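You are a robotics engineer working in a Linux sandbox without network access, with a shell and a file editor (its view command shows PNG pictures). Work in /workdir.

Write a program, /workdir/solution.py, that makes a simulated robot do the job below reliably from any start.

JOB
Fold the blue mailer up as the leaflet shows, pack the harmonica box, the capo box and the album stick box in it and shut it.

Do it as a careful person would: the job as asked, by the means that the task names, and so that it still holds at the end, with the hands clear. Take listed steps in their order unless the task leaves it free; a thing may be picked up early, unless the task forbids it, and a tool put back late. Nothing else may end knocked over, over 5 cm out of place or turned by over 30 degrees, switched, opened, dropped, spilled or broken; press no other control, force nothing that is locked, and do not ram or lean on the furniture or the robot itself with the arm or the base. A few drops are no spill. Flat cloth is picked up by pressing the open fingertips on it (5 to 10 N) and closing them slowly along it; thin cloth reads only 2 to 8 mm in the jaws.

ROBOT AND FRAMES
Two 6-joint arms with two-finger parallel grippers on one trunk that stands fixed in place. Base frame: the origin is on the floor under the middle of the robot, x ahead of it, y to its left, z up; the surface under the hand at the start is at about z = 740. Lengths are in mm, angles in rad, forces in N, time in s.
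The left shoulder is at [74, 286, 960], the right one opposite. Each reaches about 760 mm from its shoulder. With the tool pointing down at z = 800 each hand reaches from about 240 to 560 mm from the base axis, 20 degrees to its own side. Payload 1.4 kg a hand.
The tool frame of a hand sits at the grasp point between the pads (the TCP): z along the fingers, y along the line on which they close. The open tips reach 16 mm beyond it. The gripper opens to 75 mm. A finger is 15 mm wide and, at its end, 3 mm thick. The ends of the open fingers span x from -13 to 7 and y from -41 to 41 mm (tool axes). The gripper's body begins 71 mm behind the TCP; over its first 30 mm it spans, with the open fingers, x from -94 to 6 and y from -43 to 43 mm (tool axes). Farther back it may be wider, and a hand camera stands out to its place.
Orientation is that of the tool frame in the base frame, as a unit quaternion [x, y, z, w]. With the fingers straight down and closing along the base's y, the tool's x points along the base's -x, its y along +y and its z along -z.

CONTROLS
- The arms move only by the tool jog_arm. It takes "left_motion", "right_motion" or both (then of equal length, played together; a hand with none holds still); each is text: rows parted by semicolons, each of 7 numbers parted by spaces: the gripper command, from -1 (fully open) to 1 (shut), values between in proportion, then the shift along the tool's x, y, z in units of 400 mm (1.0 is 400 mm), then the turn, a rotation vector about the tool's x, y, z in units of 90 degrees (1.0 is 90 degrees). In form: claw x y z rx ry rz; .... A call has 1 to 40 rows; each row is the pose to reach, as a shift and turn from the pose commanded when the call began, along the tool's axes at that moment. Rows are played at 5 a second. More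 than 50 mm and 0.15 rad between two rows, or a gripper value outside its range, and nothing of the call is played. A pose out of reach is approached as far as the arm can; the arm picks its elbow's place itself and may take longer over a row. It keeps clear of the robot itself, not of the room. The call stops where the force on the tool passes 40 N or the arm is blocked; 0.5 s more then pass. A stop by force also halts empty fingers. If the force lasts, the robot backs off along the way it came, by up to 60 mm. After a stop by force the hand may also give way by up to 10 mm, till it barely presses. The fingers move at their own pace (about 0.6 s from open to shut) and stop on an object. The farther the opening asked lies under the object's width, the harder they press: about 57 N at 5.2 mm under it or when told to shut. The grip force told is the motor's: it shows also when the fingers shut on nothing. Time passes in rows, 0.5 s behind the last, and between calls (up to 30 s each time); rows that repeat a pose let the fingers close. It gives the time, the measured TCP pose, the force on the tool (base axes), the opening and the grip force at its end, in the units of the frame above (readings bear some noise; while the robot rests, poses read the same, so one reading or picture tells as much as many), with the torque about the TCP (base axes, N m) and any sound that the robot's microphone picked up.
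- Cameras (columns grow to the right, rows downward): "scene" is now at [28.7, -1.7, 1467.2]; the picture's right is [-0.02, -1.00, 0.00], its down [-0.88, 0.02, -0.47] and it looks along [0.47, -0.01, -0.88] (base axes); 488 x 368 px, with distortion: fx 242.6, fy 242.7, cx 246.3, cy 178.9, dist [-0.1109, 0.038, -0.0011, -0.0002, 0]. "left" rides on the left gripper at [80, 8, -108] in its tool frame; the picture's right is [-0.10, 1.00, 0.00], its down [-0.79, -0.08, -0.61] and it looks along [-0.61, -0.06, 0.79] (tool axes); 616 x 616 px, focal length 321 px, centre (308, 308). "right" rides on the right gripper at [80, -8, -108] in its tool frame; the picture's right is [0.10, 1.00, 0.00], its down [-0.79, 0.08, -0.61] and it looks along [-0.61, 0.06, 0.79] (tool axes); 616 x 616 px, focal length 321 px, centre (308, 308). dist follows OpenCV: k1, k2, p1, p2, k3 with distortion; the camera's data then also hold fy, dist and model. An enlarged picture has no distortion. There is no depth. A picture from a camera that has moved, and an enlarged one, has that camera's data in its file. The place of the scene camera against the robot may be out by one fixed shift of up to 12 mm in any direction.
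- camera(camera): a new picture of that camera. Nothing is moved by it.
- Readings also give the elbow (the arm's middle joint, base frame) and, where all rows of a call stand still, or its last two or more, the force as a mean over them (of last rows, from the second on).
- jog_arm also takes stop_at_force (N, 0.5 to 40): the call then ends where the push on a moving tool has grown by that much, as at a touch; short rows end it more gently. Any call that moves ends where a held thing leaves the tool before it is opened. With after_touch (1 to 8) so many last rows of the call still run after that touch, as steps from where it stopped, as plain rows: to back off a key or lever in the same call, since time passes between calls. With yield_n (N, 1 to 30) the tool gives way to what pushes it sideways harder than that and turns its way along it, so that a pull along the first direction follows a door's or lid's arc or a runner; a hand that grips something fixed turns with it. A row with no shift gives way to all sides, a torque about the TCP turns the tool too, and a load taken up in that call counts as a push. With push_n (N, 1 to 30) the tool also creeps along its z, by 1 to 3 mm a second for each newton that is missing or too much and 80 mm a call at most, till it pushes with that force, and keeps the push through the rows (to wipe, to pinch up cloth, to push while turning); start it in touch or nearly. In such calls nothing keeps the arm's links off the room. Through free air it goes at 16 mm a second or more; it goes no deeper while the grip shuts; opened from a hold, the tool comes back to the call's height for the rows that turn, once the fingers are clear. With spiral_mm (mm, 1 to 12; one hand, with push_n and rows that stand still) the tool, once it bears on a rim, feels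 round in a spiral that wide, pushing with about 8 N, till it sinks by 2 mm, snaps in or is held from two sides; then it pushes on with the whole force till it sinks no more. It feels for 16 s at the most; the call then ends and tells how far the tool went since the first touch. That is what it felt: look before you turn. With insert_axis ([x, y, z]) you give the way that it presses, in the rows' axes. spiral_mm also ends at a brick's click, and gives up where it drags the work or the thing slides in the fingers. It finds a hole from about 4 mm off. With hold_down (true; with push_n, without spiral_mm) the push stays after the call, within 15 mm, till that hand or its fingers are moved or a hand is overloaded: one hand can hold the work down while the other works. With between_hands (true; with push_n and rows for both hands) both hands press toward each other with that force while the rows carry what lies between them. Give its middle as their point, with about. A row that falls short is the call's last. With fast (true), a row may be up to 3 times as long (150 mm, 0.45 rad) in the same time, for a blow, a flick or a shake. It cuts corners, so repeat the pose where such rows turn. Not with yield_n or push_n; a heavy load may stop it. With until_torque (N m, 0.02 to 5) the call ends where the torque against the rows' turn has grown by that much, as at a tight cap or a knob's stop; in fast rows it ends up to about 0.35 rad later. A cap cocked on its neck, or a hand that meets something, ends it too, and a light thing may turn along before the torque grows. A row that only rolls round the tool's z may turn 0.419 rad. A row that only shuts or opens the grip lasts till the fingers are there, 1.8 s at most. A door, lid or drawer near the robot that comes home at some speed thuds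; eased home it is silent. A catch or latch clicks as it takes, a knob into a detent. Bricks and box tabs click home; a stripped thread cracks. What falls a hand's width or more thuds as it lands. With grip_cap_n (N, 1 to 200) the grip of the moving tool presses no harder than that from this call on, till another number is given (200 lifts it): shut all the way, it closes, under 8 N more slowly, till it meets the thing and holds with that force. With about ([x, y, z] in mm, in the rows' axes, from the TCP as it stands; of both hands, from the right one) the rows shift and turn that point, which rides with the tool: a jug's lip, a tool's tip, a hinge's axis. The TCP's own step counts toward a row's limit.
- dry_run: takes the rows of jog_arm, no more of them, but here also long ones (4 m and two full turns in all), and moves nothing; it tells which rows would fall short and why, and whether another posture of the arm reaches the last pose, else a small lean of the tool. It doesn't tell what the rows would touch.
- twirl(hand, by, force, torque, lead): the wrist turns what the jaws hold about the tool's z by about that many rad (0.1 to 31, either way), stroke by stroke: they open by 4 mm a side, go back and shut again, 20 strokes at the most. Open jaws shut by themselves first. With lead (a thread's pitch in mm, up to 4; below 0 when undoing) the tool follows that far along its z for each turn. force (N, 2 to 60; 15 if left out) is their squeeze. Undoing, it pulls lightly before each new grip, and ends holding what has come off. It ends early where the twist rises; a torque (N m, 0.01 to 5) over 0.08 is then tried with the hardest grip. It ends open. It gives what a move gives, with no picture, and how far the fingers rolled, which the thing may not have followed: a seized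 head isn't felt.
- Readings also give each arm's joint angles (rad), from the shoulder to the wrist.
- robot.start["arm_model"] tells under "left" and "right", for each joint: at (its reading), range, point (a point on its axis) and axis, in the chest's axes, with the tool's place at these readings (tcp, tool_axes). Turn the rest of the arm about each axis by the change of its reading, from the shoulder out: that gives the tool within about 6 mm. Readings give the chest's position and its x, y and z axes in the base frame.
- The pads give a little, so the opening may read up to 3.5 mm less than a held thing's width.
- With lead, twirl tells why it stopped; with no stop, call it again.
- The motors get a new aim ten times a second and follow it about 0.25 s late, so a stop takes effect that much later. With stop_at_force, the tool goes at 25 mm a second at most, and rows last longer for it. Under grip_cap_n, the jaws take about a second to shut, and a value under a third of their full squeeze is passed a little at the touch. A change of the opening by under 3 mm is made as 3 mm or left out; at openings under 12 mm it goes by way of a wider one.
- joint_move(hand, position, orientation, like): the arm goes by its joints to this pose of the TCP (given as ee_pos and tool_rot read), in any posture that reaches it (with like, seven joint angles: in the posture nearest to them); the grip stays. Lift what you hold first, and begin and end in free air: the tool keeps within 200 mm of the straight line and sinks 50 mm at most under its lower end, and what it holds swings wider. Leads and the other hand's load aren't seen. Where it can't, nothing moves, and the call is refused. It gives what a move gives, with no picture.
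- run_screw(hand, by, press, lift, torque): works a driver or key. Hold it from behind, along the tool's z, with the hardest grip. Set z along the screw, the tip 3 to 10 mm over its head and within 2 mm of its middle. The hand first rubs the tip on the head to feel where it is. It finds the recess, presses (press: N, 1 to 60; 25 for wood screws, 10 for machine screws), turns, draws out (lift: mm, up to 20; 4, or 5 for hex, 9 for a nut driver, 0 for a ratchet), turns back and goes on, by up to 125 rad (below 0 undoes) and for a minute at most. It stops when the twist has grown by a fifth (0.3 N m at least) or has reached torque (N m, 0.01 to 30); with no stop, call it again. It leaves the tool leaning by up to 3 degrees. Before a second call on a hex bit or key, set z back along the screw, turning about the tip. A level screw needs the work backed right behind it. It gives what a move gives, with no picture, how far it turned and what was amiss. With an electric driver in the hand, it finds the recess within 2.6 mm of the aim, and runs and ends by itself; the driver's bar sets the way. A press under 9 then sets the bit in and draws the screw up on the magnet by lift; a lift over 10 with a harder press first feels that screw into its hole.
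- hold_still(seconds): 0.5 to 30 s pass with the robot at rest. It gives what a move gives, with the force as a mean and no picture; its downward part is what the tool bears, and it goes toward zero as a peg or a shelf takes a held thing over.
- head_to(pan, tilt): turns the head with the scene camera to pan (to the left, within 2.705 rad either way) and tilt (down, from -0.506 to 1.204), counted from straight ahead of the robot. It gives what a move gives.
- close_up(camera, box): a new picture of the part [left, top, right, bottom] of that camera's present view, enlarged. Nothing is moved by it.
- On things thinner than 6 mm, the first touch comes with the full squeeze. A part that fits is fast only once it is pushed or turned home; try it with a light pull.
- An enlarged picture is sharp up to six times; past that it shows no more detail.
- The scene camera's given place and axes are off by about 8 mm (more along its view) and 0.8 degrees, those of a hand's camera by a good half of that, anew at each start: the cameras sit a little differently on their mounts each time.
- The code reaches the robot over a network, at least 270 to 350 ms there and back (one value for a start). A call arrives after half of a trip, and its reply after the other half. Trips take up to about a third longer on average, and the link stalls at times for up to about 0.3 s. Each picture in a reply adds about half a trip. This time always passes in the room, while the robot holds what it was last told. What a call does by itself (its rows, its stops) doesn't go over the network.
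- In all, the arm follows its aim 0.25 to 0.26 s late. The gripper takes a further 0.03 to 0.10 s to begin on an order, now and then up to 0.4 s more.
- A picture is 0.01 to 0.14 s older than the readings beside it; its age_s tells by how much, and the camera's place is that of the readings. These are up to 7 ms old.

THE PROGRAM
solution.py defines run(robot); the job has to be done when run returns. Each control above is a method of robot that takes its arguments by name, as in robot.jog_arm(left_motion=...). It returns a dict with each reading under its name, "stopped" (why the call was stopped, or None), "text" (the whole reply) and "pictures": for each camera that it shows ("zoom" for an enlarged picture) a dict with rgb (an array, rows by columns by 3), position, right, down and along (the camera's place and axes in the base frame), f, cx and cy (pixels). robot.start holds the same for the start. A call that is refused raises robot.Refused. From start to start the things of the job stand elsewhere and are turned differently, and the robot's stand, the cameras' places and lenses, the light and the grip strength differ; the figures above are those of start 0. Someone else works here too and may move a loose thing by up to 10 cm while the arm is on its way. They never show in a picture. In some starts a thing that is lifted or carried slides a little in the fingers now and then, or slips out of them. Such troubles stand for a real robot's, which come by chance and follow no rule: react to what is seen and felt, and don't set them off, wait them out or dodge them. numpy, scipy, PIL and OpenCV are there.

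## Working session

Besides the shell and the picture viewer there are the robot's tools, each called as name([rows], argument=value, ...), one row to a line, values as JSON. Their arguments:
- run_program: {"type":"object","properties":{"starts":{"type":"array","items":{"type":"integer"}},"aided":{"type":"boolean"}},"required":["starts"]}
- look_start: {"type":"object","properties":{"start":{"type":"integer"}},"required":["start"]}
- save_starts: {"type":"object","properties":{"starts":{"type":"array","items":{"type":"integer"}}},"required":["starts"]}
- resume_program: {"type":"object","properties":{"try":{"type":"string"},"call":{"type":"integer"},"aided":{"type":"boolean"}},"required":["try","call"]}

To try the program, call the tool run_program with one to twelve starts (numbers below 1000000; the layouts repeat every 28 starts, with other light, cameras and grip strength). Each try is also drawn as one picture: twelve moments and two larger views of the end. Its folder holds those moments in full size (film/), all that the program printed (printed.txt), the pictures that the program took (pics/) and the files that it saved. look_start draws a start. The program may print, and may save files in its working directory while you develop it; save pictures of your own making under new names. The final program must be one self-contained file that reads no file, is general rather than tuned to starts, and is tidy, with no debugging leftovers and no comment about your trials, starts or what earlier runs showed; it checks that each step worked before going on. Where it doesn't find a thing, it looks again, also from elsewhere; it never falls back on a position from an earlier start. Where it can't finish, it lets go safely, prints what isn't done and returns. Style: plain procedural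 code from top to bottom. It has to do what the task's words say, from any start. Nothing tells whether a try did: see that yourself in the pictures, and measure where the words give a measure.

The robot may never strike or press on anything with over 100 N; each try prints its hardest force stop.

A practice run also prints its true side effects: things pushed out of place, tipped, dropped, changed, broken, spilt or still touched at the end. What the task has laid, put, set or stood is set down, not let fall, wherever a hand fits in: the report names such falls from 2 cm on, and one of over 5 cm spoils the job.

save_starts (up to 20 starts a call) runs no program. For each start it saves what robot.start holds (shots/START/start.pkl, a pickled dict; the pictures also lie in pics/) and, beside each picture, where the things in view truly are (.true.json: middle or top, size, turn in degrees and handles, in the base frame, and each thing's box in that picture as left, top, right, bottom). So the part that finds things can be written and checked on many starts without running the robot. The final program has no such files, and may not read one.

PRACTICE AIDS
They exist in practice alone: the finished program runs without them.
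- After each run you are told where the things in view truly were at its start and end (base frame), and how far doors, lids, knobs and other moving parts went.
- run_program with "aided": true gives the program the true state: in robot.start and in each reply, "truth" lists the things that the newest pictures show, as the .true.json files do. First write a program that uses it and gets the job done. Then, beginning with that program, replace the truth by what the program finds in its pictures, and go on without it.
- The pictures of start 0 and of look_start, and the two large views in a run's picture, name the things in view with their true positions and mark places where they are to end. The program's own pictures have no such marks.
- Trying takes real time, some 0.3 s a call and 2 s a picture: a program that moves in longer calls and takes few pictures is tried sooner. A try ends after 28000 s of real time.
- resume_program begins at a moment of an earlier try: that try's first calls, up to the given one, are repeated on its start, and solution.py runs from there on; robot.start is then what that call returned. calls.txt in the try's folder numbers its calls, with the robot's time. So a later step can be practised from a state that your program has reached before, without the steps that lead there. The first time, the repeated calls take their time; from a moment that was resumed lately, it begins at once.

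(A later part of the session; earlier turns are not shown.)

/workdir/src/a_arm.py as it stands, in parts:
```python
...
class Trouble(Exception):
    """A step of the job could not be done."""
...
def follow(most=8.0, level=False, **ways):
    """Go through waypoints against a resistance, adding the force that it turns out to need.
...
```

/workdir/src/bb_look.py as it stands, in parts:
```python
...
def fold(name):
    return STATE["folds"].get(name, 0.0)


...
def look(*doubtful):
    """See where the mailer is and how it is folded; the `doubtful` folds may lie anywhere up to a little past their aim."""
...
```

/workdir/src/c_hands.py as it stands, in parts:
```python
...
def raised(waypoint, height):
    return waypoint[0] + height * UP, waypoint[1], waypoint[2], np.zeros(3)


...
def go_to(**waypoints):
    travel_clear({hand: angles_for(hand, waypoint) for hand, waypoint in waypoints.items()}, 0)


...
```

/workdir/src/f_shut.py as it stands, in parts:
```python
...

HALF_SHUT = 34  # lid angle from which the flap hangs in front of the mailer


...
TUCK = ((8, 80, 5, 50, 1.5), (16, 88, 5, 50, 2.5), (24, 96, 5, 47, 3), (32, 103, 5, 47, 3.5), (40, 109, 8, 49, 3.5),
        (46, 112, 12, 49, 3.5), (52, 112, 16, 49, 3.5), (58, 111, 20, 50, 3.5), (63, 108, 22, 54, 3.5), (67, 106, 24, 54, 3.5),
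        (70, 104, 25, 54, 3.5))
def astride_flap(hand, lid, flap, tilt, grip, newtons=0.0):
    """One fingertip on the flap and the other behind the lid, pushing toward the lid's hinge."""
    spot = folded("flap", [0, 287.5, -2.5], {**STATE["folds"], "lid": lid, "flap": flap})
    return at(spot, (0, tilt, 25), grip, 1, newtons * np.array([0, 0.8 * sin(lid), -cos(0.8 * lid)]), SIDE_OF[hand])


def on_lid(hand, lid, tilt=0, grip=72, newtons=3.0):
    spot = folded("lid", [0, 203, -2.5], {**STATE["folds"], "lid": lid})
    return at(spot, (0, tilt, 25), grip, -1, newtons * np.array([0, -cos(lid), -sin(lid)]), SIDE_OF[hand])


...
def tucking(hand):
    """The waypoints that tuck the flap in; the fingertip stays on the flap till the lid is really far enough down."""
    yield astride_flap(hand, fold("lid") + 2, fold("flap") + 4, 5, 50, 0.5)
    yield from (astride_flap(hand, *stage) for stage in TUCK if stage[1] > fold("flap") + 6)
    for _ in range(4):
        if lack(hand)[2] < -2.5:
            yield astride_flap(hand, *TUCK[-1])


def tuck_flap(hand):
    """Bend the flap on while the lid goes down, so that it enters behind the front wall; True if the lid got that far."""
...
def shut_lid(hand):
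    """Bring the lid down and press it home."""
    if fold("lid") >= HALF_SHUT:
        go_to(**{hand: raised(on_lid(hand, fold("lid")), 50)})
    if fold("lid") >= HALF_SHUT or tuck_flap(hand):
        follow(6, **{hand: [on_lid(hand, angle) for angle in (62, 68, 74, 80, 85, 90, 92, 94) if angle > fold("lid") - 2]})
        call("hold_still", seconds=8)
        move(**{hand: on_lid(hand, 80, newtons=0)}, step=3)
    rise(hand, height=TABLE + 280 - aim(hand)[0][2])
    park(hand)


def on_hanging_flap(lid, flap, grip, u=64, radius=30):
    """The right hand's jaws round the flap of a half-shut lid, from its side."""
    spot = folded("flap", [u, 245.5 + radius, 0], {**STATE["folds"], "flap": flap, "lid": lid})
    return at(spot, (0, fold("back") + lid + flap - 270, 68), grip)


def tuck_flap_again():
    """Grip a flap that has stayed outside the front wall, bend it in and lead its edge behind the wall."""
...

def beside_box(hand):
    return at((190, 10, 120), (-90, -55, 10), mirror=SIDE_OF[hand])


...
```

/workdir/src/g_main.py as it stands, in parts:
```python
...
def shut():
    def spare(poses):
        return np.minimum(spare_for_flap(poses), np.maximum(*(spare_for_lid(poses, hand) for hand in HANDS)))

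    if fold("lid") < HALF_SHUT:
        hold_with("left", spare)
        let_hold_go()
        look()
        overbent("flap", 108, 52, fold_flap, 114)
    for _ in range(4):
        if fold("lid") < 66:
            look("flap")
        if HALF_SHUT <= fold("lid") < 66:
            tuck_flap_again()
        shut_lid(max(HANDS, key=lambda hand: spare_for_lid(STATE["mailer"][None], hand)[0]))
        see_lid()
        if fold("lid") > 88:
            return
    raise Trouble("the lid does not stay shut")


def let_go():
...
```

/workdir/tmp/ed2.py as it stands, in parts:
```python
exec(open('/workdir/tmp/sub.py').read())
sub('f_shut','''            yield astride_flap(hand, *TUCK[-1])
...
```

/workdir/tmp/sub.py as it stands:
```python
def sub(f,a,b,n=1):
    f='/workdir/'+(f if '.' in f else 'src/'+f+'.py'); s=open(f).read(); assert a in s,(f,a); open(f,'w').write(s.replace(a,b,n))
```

```bash
cd /workdir && python3 - <<'E'
exec(open('/workdir/tmp/sub.py').read())
s=open('src/f_shut.py').read()
a=s.index('def on_hanging_flap'); b=s.index('def beside_box')
open('src/f_shut.py','w').write(s[:a]+s[b:])
sub('f_shut','''HALF_SHUT = 34  # lid angle from which the flap hangs in front of the mailer
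''','''HALF_SHUT = 48  # lid angle up to which the flap can still be led behind the front wall
TUCKED = 70  # lid angle from which a lid that stays has its flap inside
''')
sub('f_shut','''    yield from (astride_flap(hand, *stage) for stage in TUCK if stage[1] > fold("flap") + 6)''',
'''    yield from (astride_flap(hand, max(lid, fold("lid") - 6), *rest) for lid, *rest in TUCK if rest[0] > fold("flap") + 6)''')
sub('f_shut','''    if fold("lid") >= HALF_SHUT:
        go_to(**{hand: raised(on_lid(hand, fold("lid")), 50)})
    if fold("lid") >= HALF_SHUT or tuck_flap(hand):
        follow(6, **{hand: [on_lid(hand, angle) for angle in (62, 68, 74, 80, 85, 90, 92, 94) if angle > fold("lid") - 2]})
''','''    if fold("lid") > TUCKED:
        go_to(**{hand: raised(on_lid(hand, fold("lid") - 6), 50)})
    if fold("lid") > TUCKED or tuck_flap(hand):
        follow(6, **{hand: [on_lid(hand, angle) for angle in (74, 80, 85, 90, 92, 94) if angle > fold("lid") - 8]})
''')
sub('g_main','''    if fold("lid") < HALF_SHUT:
        hold_with''','''    if fold("lid") < 15:
        hold_with''')
sub('g_main','''        if fold("lid") < 66:
            look("flap")
        if HALF_SHUT <= fold("lid") < 66:
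            tuck_flap_again()
''','''        if HALF_SHUT < fold("lid") <= TUCKED:
            raise Trouble("the lid's flap has stayed outside")
''')
sub('g_main','''        if fold("lid") > 88:
            return
''','''        if fold("lid") > 88:
            return
        if fold("lid") <= TUCKED:
            look("flap")
''')
E
sed -n '/^def shut/,/^def let_go/p' src/g_main.py; sed -n 1,95p src/bb_look.py | sed -n 36,75p; sed -n 1,149p src/b_see.py
```

```text
def shut():
    def spare(poses):
        return np.minimum(spare_for_flap(poses), np.maximum(*(spare_for_lid(poses, hand) for hand in HANDS)))

    if fold("lid") < 15:
        hold_with("left", spare)
        let_hold_go()
        look()
        overbent("flap", 108, 52, fold_flap, 114)
    for _ in range(4):
        if HALF_SHUT < fold("lid") <= TUCKED:
            raise Trouble("the lid's flap has stayed outside")
        shut_lid(max(HANDS, key=lambda hand: spare_for_lid(STATE["mailer"][None], hand)[0]))
        see_lid()
        if fold("lid") > 88:
            return
        if fold("lid") <= TUCKED:
            look("flap")
    raise Trouble("the lid does not stay shut")


def let_go():
def fixed_point(pixels):
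    return np.round(np.clip(pixels - 0.5, -2000, 2000) * 16).astype(np.int32)


def paint(view):
    """How blue the picture would be with the mailer at its pose and folds."""
    drawn = []
    for name in PANELS:
        if not tucked_in(name):
            faces = place(folded(name, FACES[name], STATE["folds"]))
            far = np.linalg.norm(faces.mean(1) - view["at"], axis=1)
            drawn.append((far[0] + 500 * (faces[..., 2].max() < TABLE + 8), name, faces, far.argmin()))
    image = np.zeros(view["rgb"].shape[:2], np.uint8)
    for _, name, faces, near in sorted(drawn, key=lambda entry: -entry[0]):
        pixels = fixed_point(project(view, faces.reshape(-1, 3))).reshape(2, -1, 2)
        for k, cut in enumerate(CUT[name]):
            quad = pixels[[0, 0, 1, 1], np.array([k, k + 1, k + 1, k]) % len(CUT[name])]
            cv2.fillConvexPoly(image, quad, 30 if cut else 255, cv2.LINE_AA, 4)
        cv2.fillConvexPoly(image, pixels[near], 255, cv2.LINE_AA, 4)
    return image.astype(np.float32) / 255


def arm_balls(hand, q, grip):
    """Centres and radii of balls that cover an arm from its shoulder to the fingertips."""
    p, tool, points, directions = true_chain(hand, q)
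    wrist, half = p + tool @ WRIST, grip / 2
    rods = [(points[1], points[2], 50), (points[2], points[3], 58), (points[3], wrist, 40),
            (wrist, wrist - SIDE_OF[hand] * 70 * directions[4], 40), (wrist, p + tool @ [-44, 0, -100], 36)]
    parts = [([0, 0, -128], [80, 0, -128], 10), ([92, -8, -125], [92, 8, -125], 23)]
    for s in (-1, 1):
        tip = [1, s * (half + 1), 12]
        parts += [(tip, [0, s * (half + 14), -62], 9), (tip, [-70, s * (half + 12), -62], 9),
                  ([-22, s * (half + 8), -36], [-30, s * (half + 10), -62], 18), ([-6, s * 38, -79], [-84, s * 38, -79], 22)]
    rods += [(p + tool @ a, p + tool @ b, radius) for a, b, radius in parts]
    balls = np.array([(*(a + (b - a) * share), radius) for a, b, radius in rods
                      for share in np.linspace(0, 1, 2 + int(1.5 * np.linalg.norm(b - a) / radius))])
    return balls[:, :3], balls[:, 3]


def clear_of_arms(view):


# ---------------------------------------------------------------- cameras

# Free edges of the flat blank's right half, as runs of (u, v) with the card on their left.
BLANK_EDGES = [
    [(11, -131.8), (100.5, -131.8)],
    [(100.5, -130), (130, -127.7), (154.4, -114), (154.4, -66)],
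    [(156, -60.2), (176.6, -60.2)],
    [(176.6, -56.3), (253.3, -53), (253.3, -43)],
    [(253.3, -18), (253.3, 18)],
    [(253.3, 43), (253.3, 53), (176.6, 56.4)],
    [(176.6, 60.3), (156, 60.3)],
    [(154.4, 66), (154.4, 114.3), (130, 128.1), (115, 129.4)],
    [(125.8, 145.2), (135.9, 154.2), (145.6, 166.6), (155, 181.6), (155, 215.7), (92.3, 238.4)],
    [(87.2, 247), (87.2, 288)],
    [(64, 310.9), (0, 310.9)],
]
GRAIN, CORNER, CELLS = 4.0, np.array([-100.0, -800.0]), (300, 400)  # the grid on which the table is mapped
CAMERA_AT = {"left": np.array([80.0, 8.0, -108.0]), "right": np.array([80.0, -8.0, -108.0])}


def view_of(picture):
    """A camera as a dict with its place, its axes as columns, and its lens."""
    view = {key: picture[key] for key in ("rgb", "f", "cx", "cy", "fy", "dist") if key in picture}
    columns = np.column_stack([picture["right"], picture["down"], picture["along"]])
    view.update(at=np.array(picture["position"], float), axes=Rotation.from_matrix(columns).as_matrix())
    return view


def project(view, points):
    x, y, depth = ((np.atleast_2d(points) - view["at"]) @ view["axes"]).T
    depth = np.maximum(depth, 1e-3)
    x, y = x / depth, y / depth
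    if "dist" in view:
        k1, k2, p1, p2, k3 = view["dist"]
        r2 = x * x + y * y
        scale = 1 + k1 * r2 + k2 * r2 ** 2 + k3 * r2 ** 3
        x, y = (x * scale + 2 * p1 * x * y + p2 * (r2 + 2 * x * x),
                y * scale + p1 * (r2 + 2 * y * y) + 2 * p2 * x * y)
    return np.column_stack([view["cx"] + view["f"] * x, view["cy"] + view.get("fy", view["f"]) * y])


def nudged(view, change):
    return dict(view, at=view["at"] + change[:3], axes=spin(change[3:]) @ view["axes"])


def scene_view(points=None):
    """A picture of the scene camera, enlarged round these points if any are given."""
    if points is None:
        picture = call("camera", camera="scene")["pictures"]["scene"]
    else:
        pixels = project(STATE["scene"], points)
        low, high = pixels.min(0) - 4, pixels.max(0) + 4
        size = STATE["scene_size"]
        half = np.clip(((high - low) / size).max(), 1 / 6, 1) * size / 2
        middle = np.clip((low + high) / 2, half, size - half)
        box = np.round(np.r_[middle - half, middle + half]).astype(int)
        picture = call("close_up", camera="scene", box=box.tolist())["pictures"]["zoom"]
    return dict(view_of(picture), at=STATE["scene"]["at"], axes=STATE["scene"]["axes"])


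def hand_camera(hand, q, errors=None):
    """Place and axes of a hand's camera at these joint angles."""
    errors = STATE[hand]["errors"] if errors is None else errors
    p, tool = true_chain(hand, q, errors)[:2]
    at, looks = STATE[hand]["camera"]
    return p + tool @ (at + errors[12:15]), tool @ spin(errors[15:18]) @ looks


def hand_view(hand):
    view = view_of(call("camera", camera=hand)["pictures"][hand])
    view["at"], view["axes"] = hand_camera(hand, joints(hand))
    view["hand"], view["joints"], view["opening"] = hand, joints(hand), opening(hand)
    return view


def blueness(rgb):
    soft = cv2.GaussianBlur(rgb.astype(np.float32), (0, 0), 0.8)
    return (soft[..., 2] - soft[..., 0]) / (soft[..., 2] + soft[..., 0] + 12)


def from_above(view, image, height):
    """An image laid out on the table's grid at a level plane: rows along x and columns along y."""
    points = np.dstack([CORNER + GRAIN * np.indices(CELLS).transpose(1, 2, 0), np.full(CELLS, height)])
    pixels = project(view, points.reshape(-1, 3)).reshape(*CELLS, 2) - 0.5
    return cv2.remap(image, np.clip(pixels, -9, 9999).astype(np.float32), None, cv2.INTER_LINEAR)


def fill(image, corners, value):
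    """Fill a polygon whose corners are given as (column, row)."""
    cv2.fillPoly(image, [np.round(np.clip(corners, -2000, 2000) * 16).astype(np.int32)], value, shift=4)
    return image


def hull_mask(view, points):
    """The part of a picture that the body spanned by these points covers."""
    hull = cv2.convexHull(project(view, points).astype(np.float32))[:, 0]
    return fill(np.zeros(view["rgb"].shape[:2], np.uint8), hull - 0.5, 1) > 0


def grown(mask, by):
    """A mask grown by so many pixels, or shrunk if `by` is below zero."""
    disc = cv2.getStructuringElement(cv2.MORPH_ELLIPSE, (2 * abs(by) + 1,) * 2)
    return (cv2.dilate if by > 0 else cv2.erode)(mask.astype(np.uint8), disc) > 0


def place(points):
    """From the mailer's frame to the room."""
    x, y, yaw = STATE["mailer"]
    return np.asarray(points, float) @ turn(UP, yaw).T + [x, y, TABLE]


def heading(directions):
    """Directions from the mailer's frame to the room."""
    return np.asarray(directions, float) @ turn(UP, STATE["mailer"][2]).T


def blank_outline():
    points, outward = [], []
    for run in BLANK_EDGES:
        for a, b in zip(np.array(run[:-1], float), np.array(run[1:], float)):
            along = unit(b - a)
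            for distance in np.arange(2.5, np.linalg.norm(b - a) - 2.4, 4):
                u, v = a + distance * along
                points += [(u, v, CARD), (-u, v, CARD)]
                outward += [(along[1], -along[0], 0), (-along[1], -along[0], 0)]
    return np.array(points), np.array(outward)


def blank_shape():
    half = np.array([(*point, CARD) for run in BLANK_EDGES for point in run])
    return np.vstack([half, half[::-1] * [-1, 1, 1]])


def find_blank(view):
    """Set the mailer's pose to where the blank's shape best covers the blue; gives the share covered."""
    blue = from_above(view, (blueness(view["rgb"]) > 0).astype(np.float32), TABLE + CARD)
    best = (-1, None)
    for yaw in np.arange(-180, 180, 3.0):
        stamp = fill(np.zeros((171, 171), np.float32), (blank_shape() @ turn(UP, yaw).T / GRAIN + 85)[:, 1::-1], 1.0)
        cover = cv2.filter2D(blue, -1, stamp / stamp.sum(), borderType=cv2.BORDER_CONSTANT)
        cell = np.unravel_index(cover.argmax(), CELLS)
        if cover[cell] > best[0]:
            best = (cover[cell], np.r_[CORNER + GRAIN * np.array(cell), yaw])
    STATE["mailer"] = best[1]
    return best[0]
```

```bash
cd /workdir && wc -l src/*.py && cat build.py && cat e.py && cat dbg.py
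```

```text
   386 src/a_arm.py
    50 src/ab_card.py
   321 src/b_see.py
   192 src/bb_look.py
   209 src/c_hands.py
    83 src/cc_plan.py
   384 src/d_fold.py
   195 src/e_pack.py
   167 src/f_shut.py
   222 src/g_main.py
  2209 total
import sys,glob,pickle,zlib,base64
src=''.join(open(f).read() for f in sorted(glob.glob('/workdir/src/*.py')))
if len(sys.argv)>1 and sys.argv[1]!='final':
    res='None'
    if len(sys.argv)>2:
        d=sorted(glob.glob(f'/workdir/runs/{sys.argv[2]}*'),key=len)[0]
        b=open(f'{d}/mark_{sys.argv[3]}.pkl','rb').read()
        res=repr(base64.b64encode(zlib.compress(b)).decode()); print('try',d.split('/')[-1],'call',pickle.loads(b)[0])
    src+=open('/workdir/dbg.py').read()+f'RESUME={res}\n'+open(sys.argv[1]).read()
open('/workdir/solution.py','w').write(src)
compile(src,'solution.py','exec')
NAMES=['cal','walls','lears','rears','rside','lside','packed','wings','shut']
def experiment():
    for k,(name,(_,f)) in enumerate(zip(NAMES,STEPS)):
        if k<STATE.get('stage',0): continue
        for i in range(2):
            try: f(); break
            except (Trouble,STATE['robot'].Refused) as e:
                print('TROUBLE in',name,'t=%.0f'%STATE['reading']['clock'],str(e)[:90]); say('TROUBLE',e,traceback.extract_tb(e.__traceback__)[-4:][0].name); 
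                if i==1: return
                attempt(let_go)
        true_mailer(); STATE['stage']=k+1; mark(name)
    print('done')


# ======== practice only
import pickle, base64, zlib, traceback, time
np.set_printoptions(precision=1, suppress=True, linewidth=220)
DBG = {'n': 0, 'out': [], 'truth': {}, 'log': [], 'views': []}
_call = call
def say(*a):
    DBG['out'].append(f"[{DBG['n']}] " + ' '.join(('%.1f' % x if isinstance(x, (float, np.floating)) else str(x)) for x in a))
def call(name, **kw):
    r = _call(name, **kw); DBG['n'] += 1
    if r.get('truth'): DBG['truth'] = {t['name']: t for t in r['truth']}
    for l in r['text'].split('\n'):
        if not l.startswith(('left_', 'right_', 'chest', 'head', 'clock', 'taken', 'left joints', 'right joints','stops so far')) and name not in ('close_up', 'camera'): say('  >>', l[:200])
    if r.get('stopped'): say('  >> STOP', r['stopped'])
    DBG['log'].append((DBG['n'], name, {h: (joints(h), STATE[h]['sent'], STATE[h]['goal'], opening(h)) for h in HANDS if h in STATE}, r.get('truth'), np.array(STATE.get('mailer',0)), {h: np.array(STATE['reading'].get(h+'_mean force',STATE['reading'][h+'_ft_force'])) for h in HANDS}))
    return r
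_scene_view, _hand_view = scene_view, hand_view
def keep(v):
    ok, b = cv2.imencode('.png', v['rgb'])
    DBG['views'].append(dict({k: x for k, x in v.items() if k != 'rgb'}, png=b, n=DBG['n'], truth=dict(DBG['truth']), mailer=np.array(STATE.get('mailer', 0)), folds=dict(STATE.get('folds', {})), arms={h: (true_chain(h, joints(h)), opening(h)) for h in HANDS}))
    return v
def scene_view(points=None): return keep(_scene_view(points))
def hand_view(hand): return keep(_hand_view(hand))
def local(p):
    x, y, yaw = STATE['mailer']; return (np.asarray(p, float) - [x, y, TABLE]) @ turn(UP, yaw)
def true_mailer():
    T = DBG['truth']
    if 'blue mailer' not in T: return None
    b = T['blue mailer']; m = np.array([b['centre'][0], b['centre'][1], b['yaw']])
    if 'true0' not in STATE: STATE['true0'] = (m, np.array(STATE['mailer']))
    t0, m0 = STATE['true0']
    d = turn(UP, m0[2] - t0[2])[:2, :2] @ (m[:2] - t0[:2])
    return np.r_[m0[:2] + d, m0[2] + m[2] - t0[2]]
def ang(only=None):
    T = DBG['truth']; s = ' '.join(f"{k}={t['now']:.0f}" for k, t in sorted((''.join(w[0] for w in n[12:].split()), t) for n, t in T.items() if 'now' in t) if abs(t['now']) > 0.5 and (only is None or k in only))
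    m = true_mailer()
    if m is not None:
        b = T['blue mailer']; d = np.r_[local([m[0], m[1], 0])[:2], m[2] - STATE['mailer'][2]]
        if np.abs(d).max() > 1.4 or b['tilt']: s += f" | off {d.round().astype(int)} tilt {b['tilt']} z{b['centre'][2]:.0f}"
    return s
def tip(h):
    p, R = pose(h); return local(p + R @ TIP)
def rp(h, *tag):
    p, R = pose(h); pa, Ra = aim(h); r = STATE['reading']
    F = np.array(r.get(h + '_mean force', r[h + '_ft_force'])) @ turn(UP, STATE['mailer'][2])
    m = STATE.pop('miss', 0)
    say(*tag, h[0], 'tip', tip(h), 'err', local(p + R @ TIP) - local(pa + Ra @ TIP), 'F', F.round().astype(int), f"op {opening(h):.0f}", ('MISS %.0f' % m) if m > 1 else '', '|', ang())
def mark(name):
    st = {k: v for k, v in STATE.items() if k not in ('robot', 'reading')}
    st['scene'] = {k: v for k, v in st['scene'].items() if k != 'rgb'}
    pickle.dump((DBG['n'], st), open(f'mark_{name}.pkl', 'wb')); say('MARK', name)
def snap(u=0, v=0, z=30, r=130):
    return scene_view(place([[u + a * r, v + b * r * .7, z] for a in (-1, 1) for b in (-1, 1)]))
def run(robot):
    try:
        if RESUME:
            DBG['n'], st = pickle.loads(zlib.decompress(base64.b64decode(RESUME)))
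            STATE.clear(); STATE.update(st); STATE.update(robot=robot, reading=robot.start)
            for h in HANDS: STATE[h].setdefault('usual',np.array([STATE[h]['play'],STATE[h]['bias']])); STATE[h].setdefault('presses with',TIP)
            call('hold_still', seconds=0.5)
        else:
            begin(robot)
        experiment()
    except BaseException:
        say(traceback.format_exc()); print(traceback.format_exc()[-600:])
    finally:
        open('out.txt', 'w').write('\n'.join(DBG['out']) + '\n')
        pickle.dump((DBG['log'], DBG['views']), open('log.pkl', 'wb'))
def ftip(h,f):
    p,R=pose(h); return local(p+R@(TIP+[0,f*(opening(h)/2+1),0]))
def upd():
    m=true_mailer()
    if m is not None: STATE['mailer']=m
def now(n): return DBG['truth'].get('blue mailer '+n,{}).get('now',-99)
_rise=rise
def rise(*hands,**k):
    if STATE.get('verbose'):
        for h in hands: rp(h,'before rise')
    _rise(*hands,**k)

_lack=lack
def lack(h):
    l=_lack(h)
    if STATE.get('verbose'):
        say('   ',h[0],'tip',tip(h).round().astype(int),'lack',(l@turn(UP,STATE['mailer'][2])).round().astype(int),'ff',STATE[h]['force']@turn(UP,STATE['mailer'][2]),'op %.0f'%opening(h),ang(STATE['verbose']) if h==STATE.get('vh',h) else '')
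    return l
FN={'front wall':'front','back wall':'back','lid':'lid','tuck flap':'flap'}
for _s in ('left','right'):
    FN.update({f'{_s} front ear':f'{_s} front ear',f'{_s} back ear':f'{_s} back ear',f'{_s} outer wall':f'{_s} outer',f'{_s} wall top':f'{_s} top',f'{_s} inner wall':f'{_s} inner',f'{_s} lid wing':f'{_s} wing'})
_call2=call
def call(name,**kw):
    r=_call2(name,**kw)
    for t in r.get('truth') or []:
        if 'now' in t and t['name'][12:] in FN: STATE.setdefault('seen',{})[FN[t['name'][12:]]]=t['now']
    return r
def upd():
    m=true_mailer()
    if m is not None: STATE['mailer']=m
    STATE['folds']=dict(STATE.get('seen',{}))
def need(ok,what):
    if not ok: raise Trouble(what)
def ang(only=None):
    T = DBG['truth']; s = ' '.join(f"{k}={t['now']:.0f}" for k, t in sorted((''.join(w[0] for w in n[12:].split()), t) for n, t in T.items() if 'now' in t) if (abs(t['now']) > 2.5 if only is None else k in only))
    m = true_mailer()
    if m is not None:
        b = T['blue mailer']; d = np.r_[local([m[0], m[1], 0])[:2], m[2] - STATE['mailer'][2]]
        if np.abs(d).max() > 1.9 or b['tilt']: s += f" | off {d.round().astype(int)} tilt {b['tilt']}"
    return s

_look,_fit=look,fit_mailer
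def short(n): return ''.join(w[0] for w in n.split()) if ' ' in n else n
def fit_mailer(view,ranges,slack):
    q=_fit(view,ranges,slack); m=true_mailer(); seen=STATE.get('seen',{})
    DBG['views'][-1].update(ranges=ranges,fit=(np.array(STATE['mailer']),dict(STATE['folds']),q),seen=dict(seen),true=m,joints2={h:joints(h) for h in HANDS})
    M=STATE['mailer']
    say('look q=%.1f (%.0f,%.0f,%.0f)'%(q,M[0],M[1],M[2]+90),'err',(M-m) if m is not None else '?',' '.join('%s=%.0f%+.0f'%(short(k),seen.get(k,0),fold(k)-seen.get(k,0)) for k in ranges))
    return q
def traced(name,marks=False):
    f=globals()[name]
    def g(*a,**k):
        if marks: mark(f"{name}_{DBG['n']}")
        say('==',name,*[x for x in a if not callable(x) and not isinstance(x,dict) and np.size(x)<4],'t=%.0f'%STATE['reading']['clock'])
        r=f(*a,**k); m=STATE.pop('miss',0)
        say('  end',name,fold('lid') if name=='see_lid' else '',r if isinstance(r,(bool,float,list,np.floating,np.bool_)) else '','MISS %.0f'%m if m>2 else '',ang()); return r
    globals()[name]=g
for _n in ('slide_flat','loosen','lift_back_wall','raise_back_wall','carry_by_side','raise_front_wall','take_hold','fold_ear','right_back_wall','raise_side','roll_side','carry','fold_wing','fold_flap','shut_lid','pick_box','place_box','flatten_wing','sight_box','unpacked','see_lid'):
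    if _n in globals(): traced(_n)

def boxes():
    out=[]
    for n in SIZES:
        t=DBG['truth'].get(n+' box')
        if t:
            c=np.array(t['centre'],float)
            if 'true0' in STATE:
                t0,m0=STATE['true0']; c[:2]=m0[:2]+turn(UP,m0[2]-t0[2])[:2,:2]@(c[:2]-t0[:2]); y=t['yaw']+m0[2]-t0[2]
            else: y=t['yaw']
            out.append(f"{n[:4]} {local(c).round().astype(int)} y{(y-STATE['mailer'][2]+90)%180-90:.0f} t{t['tilt']}")
    return ' | '.join(out)
_see=see_in_jaws
def see_in_jaws(name,box):
    b=box['held'].copy(); _see(name,box); say('held',b,'->',box['held'],'op',opening('right'),boxes())
_place=place_box
def place_box(name,box):
    _place(name,box); say('placed',boxes())
_sight=sight_box
def sight_box(name,box):
    r=_sight(name,box); say('sighted',r and local(r[0]['middle']),r and (r[0]['heading']-STATE['mailer'][2]+90)%180-90,boxes()); return r
```

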